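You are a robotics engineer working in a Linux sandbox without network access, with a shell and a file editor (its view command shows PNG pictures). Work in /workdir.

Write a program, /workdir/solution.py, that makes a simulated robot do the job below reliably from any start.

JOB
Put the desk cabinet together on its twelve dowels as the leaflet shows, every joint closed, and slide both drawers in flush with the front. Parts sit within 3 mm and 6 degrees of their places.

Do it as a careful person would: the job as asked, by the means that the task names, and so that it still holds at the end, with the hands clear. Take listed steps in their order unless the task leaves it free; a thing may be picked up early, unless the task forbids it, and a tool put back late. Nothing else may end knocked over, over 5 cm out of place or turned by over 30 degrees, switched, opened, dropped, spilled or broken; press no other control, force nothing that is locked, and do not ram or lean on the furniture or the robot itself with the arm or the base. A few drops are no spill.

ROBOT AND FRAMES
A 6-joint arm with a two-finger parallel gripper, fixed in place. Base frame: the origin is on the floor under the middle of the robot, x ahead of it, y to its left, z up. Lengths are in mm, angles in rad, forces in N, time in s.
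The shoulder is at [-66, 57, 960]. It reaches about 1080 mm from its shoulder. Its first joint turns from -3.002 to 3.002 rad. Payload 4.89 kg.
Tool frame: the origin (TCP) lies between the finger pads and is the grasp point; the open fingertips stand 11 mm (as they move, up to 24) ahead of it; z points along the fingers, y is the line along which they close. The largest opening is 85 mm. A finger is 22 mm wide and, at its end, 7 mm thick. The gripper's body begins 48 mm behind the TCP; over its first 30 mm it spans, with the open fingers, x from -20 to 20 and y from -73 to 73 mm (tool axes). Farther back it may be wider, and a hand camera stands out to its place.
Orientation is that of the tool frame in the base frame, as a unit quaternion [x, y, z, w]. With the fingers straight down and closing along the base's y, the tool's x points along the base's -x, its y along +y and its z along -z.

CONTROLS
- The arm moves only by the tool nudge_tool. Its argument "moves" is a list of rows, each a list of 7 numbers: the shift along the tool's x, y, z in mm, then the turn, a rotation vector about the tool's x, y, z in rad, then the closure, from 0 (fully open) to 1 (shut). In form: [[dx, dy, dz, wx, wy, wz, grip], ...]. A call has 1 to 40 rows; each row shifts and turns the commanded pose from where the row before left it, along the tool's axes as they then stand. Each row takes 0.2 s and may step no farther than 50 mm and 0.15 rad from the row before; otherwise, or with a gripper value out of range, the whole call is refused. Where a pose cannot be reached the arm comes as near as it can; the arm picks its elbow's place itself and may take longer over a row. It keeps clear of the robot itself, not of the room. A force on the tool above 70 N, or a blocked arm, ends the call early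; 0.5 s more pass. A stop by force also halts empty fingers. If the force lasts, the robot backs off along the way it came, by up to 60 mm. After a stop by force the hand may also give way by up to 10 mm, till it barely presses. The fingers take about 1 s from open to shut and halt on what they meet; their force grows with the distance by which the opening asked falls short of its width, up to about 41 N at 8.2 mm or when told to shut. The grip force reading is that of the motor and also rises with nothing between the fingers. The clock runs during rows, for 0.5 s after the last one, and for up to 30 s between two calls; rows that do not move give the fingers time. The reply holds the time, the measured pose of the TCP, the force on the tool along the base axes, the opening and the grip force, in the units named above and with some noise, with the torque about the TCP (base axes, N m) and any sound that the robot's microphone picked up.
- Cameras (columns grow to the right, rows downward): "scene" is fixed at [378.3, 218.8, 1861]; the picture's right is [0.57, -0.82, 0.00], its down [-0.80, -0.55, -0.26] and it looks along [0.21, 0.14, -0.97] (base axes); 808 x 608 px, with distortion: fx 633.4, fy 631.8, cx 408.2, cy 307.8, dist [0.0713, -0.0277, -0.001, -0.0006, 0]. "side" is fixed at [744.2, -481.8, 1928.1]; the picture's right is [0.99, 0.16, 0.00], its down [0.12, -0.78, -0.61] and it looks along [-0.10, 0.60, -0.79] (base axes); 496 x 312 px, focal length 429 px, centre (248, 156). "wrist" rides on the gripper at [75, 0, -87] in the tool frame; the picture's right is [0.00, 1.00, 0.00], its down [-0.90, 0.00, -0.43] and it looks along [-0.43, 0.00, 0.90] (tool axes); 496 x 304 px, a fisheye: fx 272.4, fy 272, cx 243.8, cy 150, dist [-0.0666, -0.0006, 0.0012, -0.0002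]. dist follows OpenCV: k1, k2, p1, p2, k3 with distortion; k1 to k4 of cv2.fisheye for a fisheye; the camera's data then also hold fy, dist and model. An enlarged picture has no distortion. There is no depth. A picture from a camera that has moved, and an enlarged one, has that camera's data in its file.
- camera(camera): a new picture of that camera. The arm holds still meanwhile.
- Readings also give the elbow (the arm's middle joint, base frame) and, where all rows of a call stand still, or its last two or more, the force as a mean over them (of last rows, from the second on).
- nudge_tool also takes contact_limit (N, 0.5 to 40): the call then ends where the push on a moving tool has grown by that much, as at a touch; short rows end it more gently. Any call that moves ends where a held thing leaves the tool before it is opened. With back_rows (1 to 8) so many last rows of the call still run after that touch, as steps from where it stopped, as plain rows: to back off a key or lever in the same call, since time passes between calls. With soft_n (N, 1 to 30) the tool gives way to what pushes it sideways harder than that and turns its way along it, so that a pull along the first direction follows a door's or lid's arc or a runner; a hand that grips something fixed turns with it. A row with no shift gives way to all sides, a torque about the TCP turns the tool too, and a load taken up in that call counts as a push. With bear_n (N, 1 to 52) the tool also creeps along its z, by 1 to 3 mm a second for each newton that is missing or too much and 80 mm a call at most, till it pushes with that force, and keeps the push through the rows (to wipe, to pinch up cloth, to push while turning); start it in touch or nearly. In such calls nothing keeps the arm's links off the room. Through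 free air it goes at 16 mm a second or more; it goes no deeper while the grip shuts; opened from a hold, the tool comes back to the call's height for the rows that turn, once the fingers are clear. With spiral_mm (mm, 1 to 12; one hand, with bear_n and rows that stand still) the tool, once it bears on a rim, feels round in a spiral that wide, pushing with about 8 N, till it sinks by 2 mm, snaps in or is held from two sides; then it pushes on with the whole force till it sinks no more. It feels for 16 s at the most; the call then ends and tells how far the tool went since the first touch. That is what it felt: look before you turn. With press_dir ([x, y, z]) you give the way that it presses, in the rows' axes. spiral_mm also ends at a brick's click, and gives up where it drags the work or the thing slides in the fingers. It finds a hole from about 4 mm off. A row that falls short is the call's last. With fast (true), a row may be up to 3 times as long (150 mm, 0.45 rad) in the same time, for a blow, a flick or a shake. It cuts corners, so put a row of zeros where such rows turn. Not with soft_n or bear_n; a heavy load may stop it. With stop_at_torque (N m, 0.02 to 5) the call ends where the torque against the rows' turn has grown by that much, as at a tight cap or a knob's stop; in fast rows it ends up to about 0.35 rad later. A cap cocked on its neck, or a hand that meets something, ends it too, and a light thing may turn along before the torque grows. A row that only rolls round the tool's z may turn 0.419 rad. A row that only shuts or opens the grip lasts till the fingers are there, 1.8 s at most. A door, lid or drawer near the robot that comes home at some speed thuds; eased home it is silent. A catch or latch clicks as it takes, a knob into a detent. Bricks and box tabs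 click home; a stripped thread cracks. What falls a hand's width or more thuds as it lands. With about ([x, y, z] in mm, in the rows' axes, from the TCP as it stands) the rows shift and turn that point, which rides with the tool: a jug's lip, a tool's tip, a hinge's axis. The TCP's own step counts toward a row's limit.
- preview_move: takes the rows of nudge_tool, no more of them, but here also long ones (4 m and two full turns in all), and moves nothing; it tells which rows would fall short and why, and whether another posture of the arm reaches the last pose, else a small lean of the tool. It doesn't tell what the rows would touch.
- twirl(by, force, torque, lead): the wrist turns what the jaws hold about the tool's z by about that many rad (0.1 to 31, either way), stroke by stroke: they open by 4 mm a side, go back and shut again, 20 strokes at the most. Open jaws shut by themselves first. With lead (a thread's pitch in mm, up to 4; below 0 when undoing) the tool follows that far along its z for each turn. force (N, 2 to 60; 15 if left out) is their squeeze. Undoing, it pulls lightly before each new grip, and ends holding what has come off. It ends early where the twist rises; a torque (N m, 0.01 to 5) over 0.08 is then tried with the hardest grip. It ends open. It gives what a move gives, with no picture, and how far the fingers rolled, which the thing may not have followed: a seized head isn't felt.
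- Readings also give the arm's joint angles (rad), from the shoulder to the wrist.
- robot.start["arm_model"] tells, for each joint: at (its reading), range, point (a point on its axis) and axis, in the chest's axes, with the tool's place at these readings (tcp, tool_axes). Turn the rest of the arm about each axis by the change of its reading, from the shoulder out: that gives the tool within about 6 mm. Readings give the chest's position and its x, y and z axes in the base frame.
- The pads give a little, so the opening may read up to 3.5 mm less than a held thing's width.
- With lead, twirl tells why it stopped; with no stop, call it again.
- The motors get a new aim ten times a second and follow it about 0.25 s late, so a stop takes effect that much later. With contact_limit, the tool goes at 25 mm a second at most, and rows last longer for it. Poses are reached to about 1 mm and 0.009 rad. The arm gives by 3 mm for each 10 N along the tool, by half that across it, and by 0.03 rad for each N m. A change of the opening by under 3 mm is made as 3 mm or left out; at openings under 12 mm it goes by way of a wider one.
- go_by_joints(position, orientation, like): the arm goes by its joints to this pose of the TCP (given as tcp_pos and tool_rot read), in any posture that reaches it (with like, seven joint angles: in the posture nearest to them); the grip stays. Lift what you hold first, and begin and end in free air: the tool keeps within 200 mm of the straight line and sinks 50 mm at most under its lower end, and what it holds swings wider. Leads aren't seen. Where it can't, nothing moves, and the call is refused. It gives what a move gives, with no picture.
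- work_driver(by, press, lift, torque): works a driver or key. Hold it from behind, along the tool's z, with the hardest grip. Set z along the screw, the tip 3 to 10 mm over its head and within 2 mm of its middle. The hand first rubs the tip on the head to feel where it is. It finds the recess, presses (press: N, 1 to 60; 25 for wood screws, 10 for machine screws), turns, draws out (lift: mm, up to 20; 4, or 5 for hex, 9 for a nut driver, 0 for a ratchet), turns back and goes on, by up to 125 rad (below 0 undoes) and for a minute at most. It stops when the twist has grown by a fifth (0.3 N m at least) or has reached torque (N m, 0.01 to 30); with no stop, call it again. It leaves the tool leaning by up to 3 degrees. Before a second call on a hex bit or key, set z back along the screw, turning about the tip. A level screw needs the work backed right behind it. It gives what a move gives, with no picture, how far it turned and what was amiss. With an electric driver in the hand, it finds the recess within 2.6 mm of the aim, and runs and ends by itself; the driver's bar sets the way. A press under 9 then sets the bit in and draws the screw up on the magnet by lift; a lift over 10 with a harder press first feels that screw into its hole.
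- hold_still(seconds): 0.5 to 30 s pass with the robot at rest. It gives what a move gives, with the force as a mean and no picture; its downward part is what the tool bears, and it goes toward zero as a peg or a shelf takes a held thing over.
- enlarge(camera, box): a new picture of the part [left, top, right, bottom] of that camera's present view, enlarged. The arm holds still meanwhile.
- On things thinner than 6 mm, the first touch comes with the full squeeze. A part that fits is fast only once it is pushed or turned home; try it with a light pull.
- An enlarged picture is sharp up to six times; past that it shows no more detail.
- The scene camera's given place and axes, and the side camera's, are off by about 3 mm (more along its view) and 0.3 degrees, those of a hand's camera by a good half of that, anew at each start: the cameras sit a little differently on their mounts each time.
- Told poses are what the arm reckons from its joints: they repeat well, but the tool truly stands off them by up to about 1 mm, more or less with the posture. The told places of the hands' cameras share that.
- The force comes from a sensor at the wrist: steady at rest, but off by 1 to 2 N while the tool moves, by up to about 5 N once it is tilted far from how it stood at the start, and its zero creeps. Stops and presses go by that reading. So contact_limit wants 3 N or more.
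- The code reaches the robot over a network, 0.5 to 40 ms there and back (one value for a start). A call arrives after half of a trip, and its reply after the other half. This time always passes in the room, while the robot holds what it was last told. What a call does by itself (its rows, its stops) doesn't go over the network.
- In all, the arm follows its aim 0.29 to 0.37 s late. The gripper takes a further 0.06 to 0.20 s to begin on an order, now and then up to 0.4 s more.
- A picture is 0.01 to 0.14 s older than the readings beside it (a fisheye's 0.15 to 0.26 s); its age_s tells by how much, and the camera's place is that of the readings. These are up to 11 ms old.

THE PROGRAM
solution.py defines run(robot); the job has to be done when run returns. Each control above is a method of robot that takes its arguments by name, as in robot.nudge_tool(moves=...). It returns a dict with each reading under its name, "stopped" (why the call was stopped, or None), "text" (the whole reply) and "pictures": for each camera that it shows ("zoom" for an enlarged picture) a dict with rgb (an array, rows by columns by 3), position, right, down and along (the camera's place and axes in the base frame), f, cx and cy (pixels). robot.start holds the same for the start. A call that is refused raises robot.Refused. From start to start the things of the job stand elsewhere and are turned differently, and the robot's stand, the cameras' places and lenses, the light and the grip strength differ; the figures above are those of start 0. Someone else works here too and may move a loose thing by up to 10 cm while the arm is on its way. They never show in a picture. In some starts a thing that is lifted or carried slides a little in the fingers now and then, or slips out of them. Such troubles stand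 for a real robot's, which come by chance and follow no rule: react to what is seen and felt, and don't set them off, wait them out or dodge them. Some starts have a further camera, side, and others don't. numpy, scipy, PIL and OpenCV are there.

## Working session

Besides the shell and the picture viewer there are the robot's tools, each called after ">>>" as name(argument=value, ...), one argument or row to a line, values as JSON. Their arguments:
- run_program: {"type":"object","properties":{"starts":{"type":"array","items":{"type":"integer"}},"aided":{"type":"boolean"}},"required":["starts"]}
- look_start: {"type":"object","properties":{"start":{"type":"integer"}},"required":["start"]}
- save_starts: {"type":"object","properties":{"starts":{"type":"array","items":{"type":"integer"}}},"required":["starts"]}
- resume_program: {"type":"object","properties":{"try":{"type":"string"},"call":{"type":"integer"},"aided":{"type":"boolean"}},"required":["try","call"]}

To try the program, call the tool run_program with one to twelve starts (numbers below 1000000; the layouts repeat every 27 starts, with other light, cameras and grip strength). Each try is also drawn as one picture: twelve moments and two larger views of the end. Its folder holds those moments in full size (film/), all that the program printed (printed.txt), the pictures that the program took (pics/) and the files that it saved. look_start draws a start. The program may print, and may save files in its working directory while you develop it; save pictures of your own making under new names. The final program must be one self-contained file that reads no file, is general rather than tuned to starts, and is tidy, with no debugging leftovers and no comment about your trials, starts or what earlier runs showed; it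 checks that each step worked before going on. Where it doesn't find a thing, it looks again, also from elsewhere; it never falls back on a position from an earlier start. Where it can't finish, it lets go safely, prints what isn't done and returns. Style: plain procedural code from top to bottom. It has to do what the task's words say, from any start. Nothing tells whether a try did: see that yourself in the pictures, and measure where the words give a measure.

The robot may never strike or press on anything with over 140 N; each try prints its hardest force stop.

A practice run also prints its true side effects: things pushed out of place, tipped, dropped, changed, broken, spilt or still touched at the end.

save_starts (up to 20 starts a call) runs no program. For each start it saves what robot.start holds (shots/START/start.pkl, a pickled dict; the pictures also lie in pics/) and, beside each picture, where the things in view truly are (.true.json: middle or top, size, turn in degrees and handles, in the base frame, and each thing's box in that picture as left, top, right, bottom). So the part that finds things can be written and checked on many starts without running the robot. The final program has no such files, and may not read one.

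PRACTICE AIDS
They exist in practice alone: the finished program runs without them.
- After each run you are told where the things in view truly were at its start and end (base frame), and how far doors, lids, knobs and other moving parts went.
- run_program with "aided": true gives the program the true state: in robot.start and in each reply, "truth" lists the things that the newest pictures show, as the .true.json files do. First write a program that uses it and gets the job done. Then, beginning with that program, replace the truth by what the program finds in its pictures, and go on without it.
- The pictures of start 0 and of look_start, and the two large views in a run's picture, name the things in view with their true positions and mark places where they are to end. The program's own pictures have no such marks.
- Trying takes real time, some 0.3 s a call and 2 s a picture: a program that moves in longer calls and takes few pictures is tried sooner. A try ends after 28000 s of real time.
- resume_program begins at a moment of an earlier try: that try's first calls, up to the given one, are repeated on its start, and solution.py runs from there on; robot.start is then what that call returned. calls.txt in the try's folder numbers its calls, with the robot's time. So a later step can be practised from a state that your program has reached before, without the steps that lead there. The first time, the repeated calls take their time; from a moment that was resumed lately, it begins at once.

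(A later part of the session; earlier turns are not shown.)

View /workdir/pics/a.png

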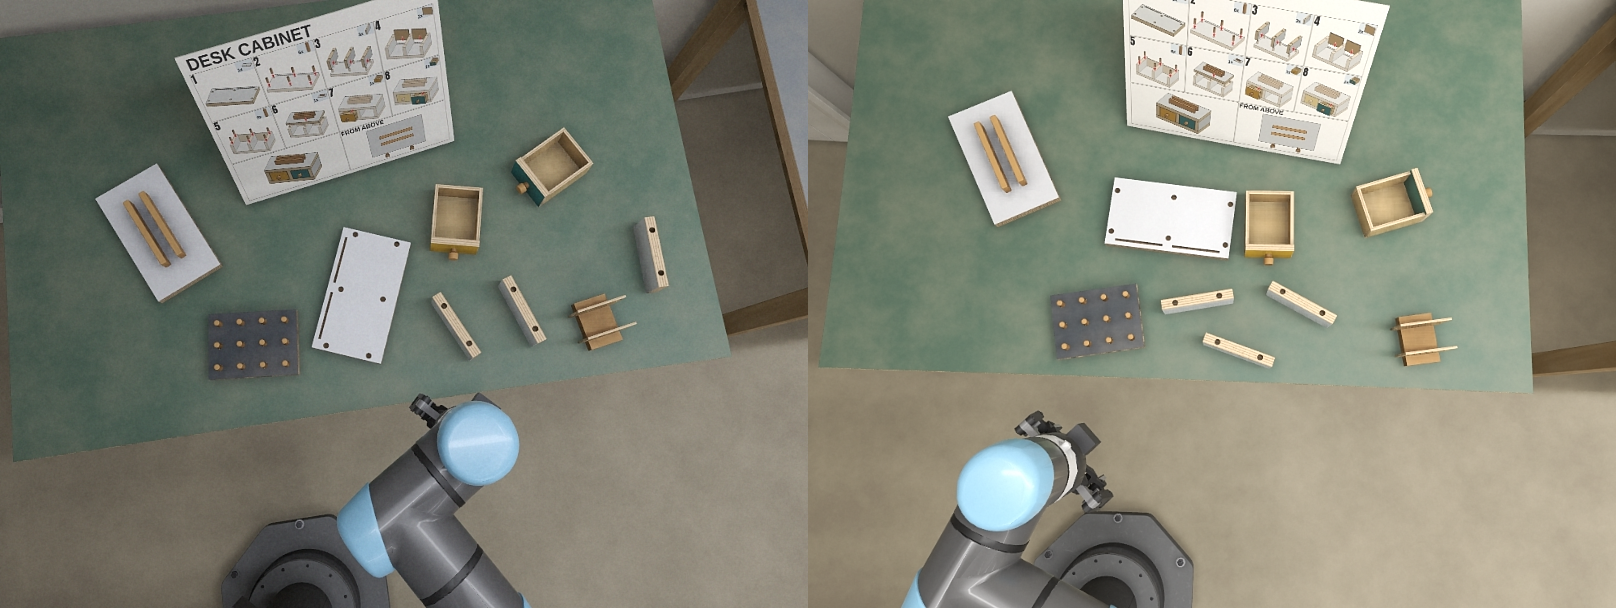

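```bash
cd /workdir && ls && wc -l dev/*.py && cat dev/a_head.py dev/b_vision.py
```

```text
dev
dev_old1
dev_old2
mont.py
pics
runs
shots
solution.py
start0
    71 dev/a_head.py
   349 dev/b_vision.py
     9 dev/build.py
   292 dev/c_motion.py
    29 dev/cases.py
    24 dev/col.py
   238 dev/d_world.py
    18 dev/devlib.py
    64 dev/dims.py
    19 dev/dims2.py
   249 dev/e_task.py
   340 dev/f_run.py
    19 dev/geo.py
    12 dev/hand.py
    18 dev/leaf.py
    51 dev/offplan.py
    24 dev/plan_draw.py
     9 dev/res.py
    19 dev/sv.py
    38 dev/t1.py
     1 dev/t2.py
    29 dev/t3.py
    13 dev/t4.py
    12 dev/t5.py
    49 dev/x1.py
    31 dev/x2.py
   105 dev/x3.py
    78 dev/x4.py
    94 dev/z_dbg.py
  2304 total
"""Puts the desk cabinet together in the leaflet's order and slides both drawers in.

Every part is found by fitting the edges of its shape to pictures: the scene camera tells roughly where it is,
the wrist camera tells exactly, also how it sits in the fingers. Lengths are in mm, poses are 4 x 4 matrices.
"""
import functools
import itertools
import math

import cv2
import numpy as np
from scipy import ndimage, optimize
from scipy.spatial.transform import Rotation

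# ---------------------------------------------------------------- the parts' shapes
# A shape's origin is the middle of its foot. The cabinet's x runs from left to right, its y from front to back.
# boxes have edges and a body, bulk only a body; rings are (middle, axis, radius, half that shows), rods (end, end, radius).
# holds are (place of the fingertips, closing axis, width, cost); nudges are turns that the closing fingers can give a thing.

X, Y, UP = (1, 0, 0), (0, 1, 0), (0, 0, 1)
BASE_TOP, UPRIGHT_HEIGHT, PANEL_HEIGHT, DOWEL_LENGTH, TOP_THICKNESS = 21.0, 60.0, 67.5, 32.0, 18.0
UPRIGHT_X, HOLE_Y, BAY_X, GROOVE_Y, FRONT_Y = (-108.0, 0.0, 108.0), (-40.0, 40.0), (-54.0, 54.0), 54.9, -65.0
BASE_HOLE_DEPTH, UPRIGHT_HOLE_DEPTH, GROOVE_DEPTH = 13.0, 20.0, 8.6
DRAWER_FRONT, DRAWER_BACK, KNOB = -57.5, 57.8, (0, -71.0, 28.9)


def loop(points):
    return [(points[i - 1], points[i]) for i in range(len(points))]


def frame(x0, x1, y0, y1, z):
    return loop([(x0, y0, z), (x1, y0, z), (x1, y1, z), (x0, y1, z)])


BASE = dict(boxes=[((-117, -65, 3.5), (117, 65, BASE_TOP))],
            rings=[((x, y, BASE_TOP), UP, 5.1, 0) for x in UPRIGHT_X for y in HOLE_Y],
            lines=frame(-99, -9, 52.7, 57.1, BASE_TOP) + frame(9, 99, 52.7, 57.1, BASE_TOP), period=2 * math.pi)
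UPRIGHT = dict(boxes=[((-65, -9, 0), (65, 9, UPRIGHT_HEIGHT))],
               rings=[((x, 0, UPRIGHT_HEIGHT), UP, 5.2, 0) for x in HOLE_Y], pitch=3.0, period=math.pi,
               holds=[((x, 0, 35), Y, 18, abs(x) / 60) for x in (0, -22, 22, -44, 44)],
               nudges=[(a, 0, 0) for a in (-0.22, 0.22, -0.44, 0.44)])
PANEL = dict(boxes=[((-44.3, -2.05, 0), (44.3, 2.05, PANEL_HEIGHT))], pitch=2.5, period=math.pi,
             holds=[((x, 0, z), Y, 4.1, abs(x) / 40 + (z - 45) / 30) for x in (0, -14, 14, -28, 28) for z in (45, 53)])
TOP = dict(boxes=[((-117, -65, 0), (117, 65, TOP_THICKNESS)), ((-69.5, 10.2, 18), (69.5, 21.8, 43.3)), ((-69.5, -21.8, 18), (69.5, -10.2, 43.3))],
           period=math.pi, holds=[((x, 0, z), Y, 43.6, (x / 18) ** 2 / 2 + (z - 22) / 30) for x in (0, -10, 10, -22, 22) for z in (22, 26, 30)],
           nudges=[(0, 0, a) for a in (-0.3, 0.3, -0.6, 0.6)])
DRAWER = dict(boxes=[((-44, DRAWER_FRONT, 0), (44, -45.6, 57.7))],
              bulk=[((-44.2, -45.6, 0), (-38.2, DRAWER_BACK, 49.4)), ((38.2, -45.6, 0), (44.2, DRAWER_BACK, 49.4)),
                    ((-44.2, 51.8, 0), (44.2, DRAWER_BACK, 49.4)), ((-44.2, -45.6, 0), (44.2, DRAWER_BACK, 5)),
                    ((-6, -79, 23), (6, -57, 35))],
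              lines=frame(-44.2, 44.2, -45.6, DRAWER_BACK, 49.4) + frame(-38.2, 38.2, -45.6, 51.8, 49.4)
              + frame(-44.2, 44.2, -45.6, DRAWER_BACK, 0) + [((x, DRAWER_BACK, 0), (x, DRAWER_BACK, 49.4)) for x in (-44.2, 44.2)],
              rods=[((0, -67, 28.9), (0, -77, 28.9), 8.95)],
              rings=[((0, -77.3, 28.9), (0, -1, 0), 8.95, -1), ((0, -66.5, 28.9), (0, -1, 0), 8.95, 1)], pitch=3.0, period=2 * math.pi,
              holds=[((0, -51.5, z), Y, 12, (z - 44) / 20) for z in (44, 47)] + [((0, 54.8, 30), Y, 6, 0.8)]
              + [((x, y, 29), X, 6, 0.3 + abs(y + 9) / 40) for x in (-41.2, 41.2) for y in (-9, 12, -24)])
DOWEL = dict(bulk=[((-3.4, -3.4, 1), (3.4, 3.4, 31))], rods=[((0, 0, 1.6), (0, 0, 30.4), 5.0)],
             rings=[((0, 0, DOWEL_LENGTH), UP, 3.4, 0), ((0, 0, 0), (0, 0, -1), 3.4, 0),
                    ((0, 0, 30.4), UP, 5.0, -1), ((0, 0, 1.6), UP, 5.0, 1)], period=math.pi,
             holds=[((0, 0, z), (math.cos(k * math.pi / 8), math.sin(k * math.pi / 8), 0), 10, (z - 17) / 20) for k in range(8) for z in (17, 21)])
HELD_DOWEL = dict(DOWEL, rings=DOWEL["rings"][2:])    # between the fingers, only its outline shows
HOLDER = dict(boxes=[((-80, -60, 0), (80, 60, 17.5))], period=math.pi)
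HOLDER_SEATS = [(x, y, 6.0) for y in (-40, 0, 40) for x in (-60, -20, 20, 60)]
RACK = dict(boxes=[((-30, -45, 0), (30, 45, 21.8))], pitch=3.0, period=math.pi,
            holds=[((0, y, 11), X, 60, 0) for y in (-39, 39)] + [((0, 0, 5), X, 60, 0)])
RACK_SEATS = [(0, -25, 6.2), (0, 25, 6.2)]
LEAFLET = dict(lines=loop([(-211, 130, 230), (-211, 0, 4), (211, 0, 4), (211, 130, 230)])[1:],
               bulk=[((-210, 1 + 13 * k, 0), (210, 250, 23 * (k + 1))) for k in range(12)], pitch=8.0, period=2 * math.pi)

EDGE_CONTRAST = 0.02
DESK_HEIGHT = 740.0    # the usual height; it only seeds the first fit, the desk itself is measured
# ---------------------------------------------------------------- poses

def pose(p=(0, 0, 0), yaw=0.0, R=None):
    T = np.eye(4)
    T[:3, :3] = Rotation.from_rotvec([0, 0, yaw]).as_matrix() if R is None else R
    T[:3, 3] = p
    return T


def step(v):
    """The pose of a shift v[:3] and a rotation vector v[3:]."""
    return pose(v[:3], R=Rotation.from_rotvec(np.array(v[3:], float)).as_matrix())


def shift(x=0.0, y=0.0, z=0.0):
    return pose((x, y, z))


def inv(T):
    return pose(-T[:3, :3].T @ T[:3, 3], R=T[:3, :3].T)


def at(T, P):
    return np.asarray(P, float) @ T[:3, :3].T + T[:3, 3]


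def yaw_of(T):
    return math.atan2(T[1, 0], T[0, 0])


def turn_of(T):
    return Rotation.from_matrix(T[:3, :3]).as_rotvec()


def tilt_of(T):
    return math.acos(min(1.0, max(-1.0, T[2, 2])))


def wrap(a, period=2 * math.pi):
    return (a + period / 2) % period - period / 2


def unit(v):
    v = np.asarray(v, float)
    return v / np.maximum(np.linalg.norm(v, axis=-1, keepdims=True), 1e-9)


# ---------------------------------------------------------------- fitting a shape's edges to pictures

def project(view, P):
    Q = at(inv(view["T"]), P)
    q = Q[..., :2] / np.maximum(Q[..., 2:], 1e-3)
    if "bend" in view:
        r2 = np.minimum((q ** 2).sum(-1, keepdims=True), 1.2)
        q = q * (1 + view["bend"][0] * r2 + view["bend"][1] * r2 ** 2)
    return q * view["f"] + view["c"]


def as_view(picture, mount=np.eye(4), hand=()):
    R = Rotation.from_matrix(np.stack([picture["right"], picture["down"], picture["along"]], 1)).as_matrix()
    view = dict(T=pose(picture["position"], R=R) @ mount, f=np.array([picture["f"], picture.get("fy", picture["f"])]),
                c=np.array([picture["cx"], picture["cy"]]), img=np.log(picture["rgb"].astype(np.float32) + 20), hand=list(hand))
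    if picture.get("model") == "radial":
        view["bend"] = picture["dist"][:2]
    return view


def segment(a, b, pitch):
    a, b = np.array(a, float), np.array(b, float)
    n = max(1, int(round(np.linalg.norm(b - a) / pitch - 0.3)))
    return a + np.outer((np.arange(n) + 0.5) / n, b - a), np.tile(unit(b - a), (n, 1))


def box_edges(box):
    edges = []
    for axis in range(3):
        for i in (0, 1):
            for j in (0, 1):
                a = np.zeros(3)
                a[(axis + 1) % 3], a[(axis + 2) % 3] = box[i][(axis + 1) % 3], box[j][(axis + 2) % 3]
                b = a.copy()
                a[axis], b[axis] = box[0][axis], box[1][axis]
                edges.append((a, b))
    return edges


def joined(members):
    """One shape made of several, given as (shape, its pose in the whole)."""
    return dict(members=list(members), period=2 * math.pi)


def outline(shape, eye):
    """Points on a shape's edges and the edges' directions, for an eye given in the shape's frame."""
    if "members" in shape:
        found = [(outline(member, at(inv(T), eye)), T) for member, T in shape["members"]]
        return np.concatenate([at(T, P) for (P, _), T in found]), np.concatenate([D @ T[:3, :3].T for (_, D), T in found])
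    pitch = shape.get("pitch", 4.0)
    lines = list(shape.get("lines", []))
    rings = list(shape.get("rings", []))
    for box in shape.get("boxes", []):
        lines += box_edges(box)
    found = []
    for a, b, radius in shape.get("rods", []):
        a, b = np.array(a, float), np.array(b, float)
        axis = unit(b - a)
        out = eye - a - axis * ((eye - a) @ axis)
        far = np.linalg.norm(out)
        if far > 2 * radius:
            k = radius / far
            for side in (-1, 1):
                rim = radius * (k * out / far + side * math.sqrt(1 - k * k) * np.cross(axis, out / far))
                found.append(segment(a + rim, b + rim, 1.5))
    for centre, axis, radius, half in rings:
        axis = np.array(axis, float)
        u = np.roll(np.abs(axis), 1)
        angle = np.arange(20)[:, None] * math.pi / 10
        spoke = np.cos(angle) * u + np.sin(angle) * np.cross(axis, u)
        facing = spoke @ unit(eye - np.array(centre))
        keep = facing * half > 0.03 if half else np.full(20, (eye - np.array(centre)) @ axis > 0)
        found.append(((centre + radius * spoke)[keep], np.cross(axis, spoke)[keep]))
    found += [segment(a, b, pitch) for a, b in lines]
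    return np.concatenate([f[0] for f in found]), np.concatenate([f[1] for f in found])


def solids(shape, T, grow=0.0):
    """A shape's body as a list of (pose, low corner, high corner)."""
    if "members" in shape:
        return [body for member, place in shape["members"] for body in solids(member, T @ place, grow)]
    return [(T, np.array(lo) - grow, np.array(hi) + grow) for lo, hi in shape.get("boxes", []) + shape.get("bulk", [])]


def hidden(eye, P, bodies):
    behind = np.zeros(len(P), bool)
    for T, lo, hi in bodies:
        back = inv(T)
        e = at(back, eye)
        d = at(back, P) - e
        d[np.abs(d) < 1e-9] = 1e-9
        t0, t1 = (lo - e) / d, (hi - e) / d
        enter, leave = np.minimum(t0, t1).max(1), np.maximum(t0, t1).min(1)
        behind |= (enter < leave) & (enter < 1) & (leave > 0)
    return behind


def edge_profiles(view, shape, T, others, reach):
    """For each visible edge point: how much the picture looks like an edge, along the edge's normal."""
    eye = view["T"][:3, 3]
    P, D = outline(shape, at(inv(T), eye))
    W = at(T, P)
    uv = project(view, W)
    size = np.array(view["img"].shape[1::-1])
    along = project(view, at(T, P + D)) - uv
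    scale = view["f"][0] / np.linalg.norm(W - eye, axis=1)
    keep = (uv > 4).all(1) & (uv < size - 5).all(1) & (np.linalg.norm(along, axis=1) > 0.3 * scale)
    keep &= at(inv(view["T"]), W)[:, 2] > 20
    keep[keep] = ~hidden(eye, W[keep], solids(shape, T, -0.08) + list(others) + view["hand"])
    if keep.sum() < 3:
        return None
    P, uv, along = P[keep], uv[keep], unit(along[keep])
    normal = along[:, ::-1] * [1, -1]
    n = int(min(90, reach * np.median(scale[keep]))) + 6
    s = np.arange(-n, n + 1)
    colour = 0
    for k in (-2, -1, 0, 1, 2):
        q = (uv[:, None] + s[None, :, None] * normal[:, None] + k * along[:, None]).astype(np.float32)
        colour = colour + cv2.remap(view["img"], q[..., 0], q[..., 1], cv2.INTER_LINEAR, borderMode=cv2.BORDER_REPLICATE) / 5
    slope = ndimage.gaussian_filter1d(colour, 1.0, axis=1, order=1, mode="nearest")
    tint = slope - slope.mean(2, keepdims=True)
    g = np.sqrt(slope.mean(2) ** 2 + 4 * (tint ** 2).sum(2))
    left, right = np.roll(g, 1, 1), np.roll(g, -1, 1)
    peak = (g >= left) & (g > right)
    peak[:, [0, -1]] = False
    where = s + np.clip(0.5 * (left - right) / np.minimum(left - 2 * g + right, -1e-9), -0.5, 0.5)
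    strength = np.where(peak, g ** 2 / (g ** 2 + EDGE_CONTRAST ** 2), 0)
    return dict(view=view, P=P, uv=uv, normal=normal, where=where, strength=strength, n=n, scale=np.median(scale[keep]))


def offsets(prof, T):
    return ((project(prof["view"], at(T, prof["P"])) - prof["uv"]) * prof["normal"]).sum(1)


def jacobian(prof, T):
    d = offsets(prof, T)
    return d, np.stack([(offsets(prof, T @ step(np.eye(6)[k] * h)) - d) / h for k, h in enumerate([0.1] * 3 + [1e-3] * 3)], 1)


def nearest_edge(prof, d, width):
    vote = prof["strength"] * np.exp(-0.5 * ((prof["where"] - d[:, None]) / width) ** 2)
    best = vote.argmax(1)
    rows = np.arange(len(d))
    return prof["where"][rows, best], vote[rows, best]


def search(views, shape, T, span, others):
    """The best pose on a grid round T; span gives the half range along and about each of the shape's axes."""
    span = np.array(span, float)
    arm = np.abs(outline(shape, at(inv(T), views[0]["T"][:3, 3]))[0]).max()
    extent = span * np.repeat([1.0, arm], 3)
    profs = [p for p in (edge_profiles(v, shape, T, others, np.linalg.norm(extent)) for v in views) if p]
    if not profs:
        return T
    cell = max(extent.max() / 12, 1.5 / min(p["scale"] for p in profs))
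    while np.prod(2 * np.ceil(extent / cell) + 1) > 12000:
        cell *= 1.1
    axes = [np.linspace(-s, s, 2 * int(np.ceil(e / cell)) + 1) for s, e in zip(span, extent)]
    grid = np.stack(np.meshgrid(*axes, indexing="ij"), -1).reshape(-1, 6).astype(np.float32)
    total = 0
    for p in profs:
        width = max(1.0, 0.6 * cell * p["scale"])
        soft = p["strength"].copy()
        for k in range(1, int(2 * width) + 1):
            near = p["strength"] * math.exp(-0.5 * (k / width) ** 2)
            soft[:, k:] = np.maximum(soft[:, k:], near[:, :-k])
            soft[:, :-k] = np.maximum(soft[:, :-k], near[:, k:])
        J = jacobian(p, T)[1].astype(np.float32)
        for i in range(len(J)):
            total = total + soft[i][np.clip((grid @ J[i] + p["n"] + 0.5).astype(int), 0, 2 * p["n"])]
    total = total * (1 - 0.01 * ((grid / np.maximum(span, 1e-6)) ** 2).sum(1))
    return T @ step(grid[np.argmax(total)].astype(float))


def fit(views, shape, T, slack, span=None, others=()):
    """Fits a shape's pose to the pictures' edges. slack: how far it may go along and about each of its axes.

    Gives the pose, the share of its visible edges that the pictures show, and the matched edge points."""
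    if span is not None:
        span = np.array(span, float)
        T = search(views, shape, T, span, others)
        if span[:3].max() > 6:
            T = search(views, shape, T, span / 4, others)
    slack = np.array(slack, float)
    gone = np.zeros(6)
    for widths in ((3.0, 2.5, 2.0), (1.5, 1.2, 1.0, 1.0)):
        profs = [p for p in (edge_profiles(v, shape, T, others, 2.0) for v in views) if p]
        if not profs:
            return T, 0.0, []
        for width in widths:
            H, b = np.eye(6), -gone
            for p in profs:
                d, J = jacobian(p, T)
                where, vote = nearest_edge(p, d, width)
                J = J * slack
                H = H + J.T @ (J * vote[:, None])
                b = b + J.T @ (vote * (where - d))
            move = np.linalg.solve(H, b)
            gone = gone + move
            T = T @ step(move * slack)
    matches = []
    for p in profs:
        where, vote = nearest_edge(p, offsets(p, T), 1.2)
        matches.append(dict(p, uv=p["uv"] + where[:, None] * p["normal"], vote=vote))
    return T, float(np.concatenate([m["vote"] for m in matches]).mean()), matches


def fit_along(axes, views, shape, T, slack, span=None, others=()):
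    """As fit, with slack and span told in the frame axes. Gives the pose and its score."""
    seat = inv(axes) @ T
    axes, score, _ = fit(views, joined([(shape, seat)]), axes, slack, span, others)
    return axes @ seat, score


# ---------------------------------------------------------------- searching the whole desk in a scene picture

CELL = 2.5


def desk_map(view, height):
    """The desk seen from above: a grid of places within the arm's reach, and which of them lie on the green top."""
    x, y = np.meshgrid(np.arange(100, 1400, CELL), np.arange(-600, 1100, CELL))
    chart = dict(view=view, x=x, y=y, height=height, layers={})
    flat, inside = from_above(chart, 0)
    flat = cv2.GaussianBlur(flat, (0, 0), 1.5)
    green = flat[..., 1] - (flat[..., 0] + flat[..., 2]) / 2
    limit = 0.35 * np.percentile(green[inside], 88) + 0.65 * np.percentile(green[inside], 20)
    top = ndimage.binary_opening((green > limit) & inside, iterations=3)
    labels = ndimage.label(top)[0]
    top = labels == np.argmax(np.bincount(labels.ravel())[1:]) + 1
    hull = cv2.convexHull(np.argwhere(top)[:, ::-1].astype(np.int32))
    chart["desk"] = cv2.fillConvexPoly(np.zeros(x.shape, np.uint8), hull, 1) > 0
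    return chart


def from_above(chart, z):
    uv = project(chart["view"], np.stack([chart["x"], chart["y"], np.full_like(chart["x"], chart["height"] + z)], -1)).astype(np.float32)
    inside = (uv > 5).all(2) & (uv < np.array(chart["view"]["img"].shape[1::-1]) - 6).all(2)
    return cv2.remap(chart["view"]["img"], uv[..., 0], uv[..., 1], cv2.INTER_LINEAR, borderMode=cv2.BORDER_REPLICATE), inside


def edge_layer(chart, z, direction):
    """How much each place of the map looks like a level edge at height z that runs in this direction (in 15 degree steps)."""
    if z not in chart["layers"]:
        flat, inside = from_above(chart, z)
        flat = cv2.GaussianBlur(flat, (0, 0), 0.6)
        grey = flat.mean(2, keepdims=True)
        flat = np.concatenate([grey, 2 * (flat - grey)], 2)
        gx, gy = cv2.Scharr(flat, cv2.CV_32F, 1, 0) / 32, cv2.Scharr(flat, cv2.CV_32F, 0, 1) / 32
        xx, yy, xy = (gx * gx).sum(2), (gy * gy).sum(2), (gx * gy).sum(2)
        chart["layers"][z] = dict(c=(yy - xx) / (xx + yy + 1e-9), s=-2 * xy / (xx + yy + 1e-9), g=inside * (xx + yy) / (xx + yy + 0.07 ** 2))
    layer = chart["layers"][z]
    if direction not in layer:
        a = direction * math.pi / 6
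        along = np.maximum(layer["c"] * math.cos(a) + layer["s"] * math.sin(a), 0) ** 3 * layer["g"]
        along = (cv2.dilate(along, np.ones((3, 3), np.uint8)) + along) / 2
        layer[direction] = np.pad((along * 255).astype(np.uint8), 160)
    return layer[direction]


def corners(bodies):
    return np.concatenate([at(T, [(x, y, z) for x in (lo[0], hi[0]) for y in (lo[1], hi[1]) for z in (lo[2], hi[2])]) for T, lo, hi in bodies])


def cells_of(chart, P):
    return np.round((P[..., :2] - [chart["x"][0, 0], chart["y"][0, 0]]) / CELL).astype(np.int32)


def covered(chart, bodies):
    mask = np.zeros(chart["x"].shape, np.uint8)
    for body in bodies:
        cv2.fillConvexPoly(mask, cv2.convexHull(cells_of(chart, corners([body]))), 1)
    return mask > 0


def candidates(chart, shape, taken, count):
    """The places and turns at which the shape's level edges, seen from above, match the map best."""
    eye = np.array([0.3, 0.2, 3000.0])
    P, D = outline(shape, eye)
    keep = (np.abs(D[:, 2]) < 0.9) & ~hidden(eye, P, solids(shape, np.eye(4), -0.02))
    P, D = P[keep], D[keep]
    pick = np.random.default_rng(0).permutation(len(P))[:110]
    P, D = P[pick], D[pick]
    free = chart["desk"] & ~covered(chart, taken)
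    rows, cols = free.shape
    best, best_yaw = np.zeros(free.shape, np.uint16), np.zeros(free.shape, np.float32)
    yaws = np.arange(0, shape["period"], np.clip(7.0 / np.abs(P[:, :2]).max(), 0.04, 0.15))
    for yaw in yaws:
        cells = np.round(at(pose(yaw=yaw), P)[:, :2] / CELL).astype(int) + 160
        directions = np.round((np.arctan2(D[:, 1], D[:, 0]) + yaw) * 12 / math.pi).astype(int) % 12
        total = np.zeros(free.shape, np.uint16)
        for (i, j), z, direction in zip(cells, np.round(P[:, 2] / 7) * 7, directions):
            total += edge_layer(chart, z, direction)[j:j + rows, i:i + cols]
        best_yaw[total > best] = yaw
        best = np.maximum(best, total)
    best = best * free
    found = []
    for _ in range(count):
        j, i = np.unravel_index(np.argmax(best), best.shape)
        found.append((pose((chart["x"][j, i], chart["y"][j, i], chart["height"]), best_yaw[j, i]), best[j, i] / 255 / len(P)))
        best[max(0, j - 8):j + 9, max(0, i - 8):i + 9] = 0
    return found
```

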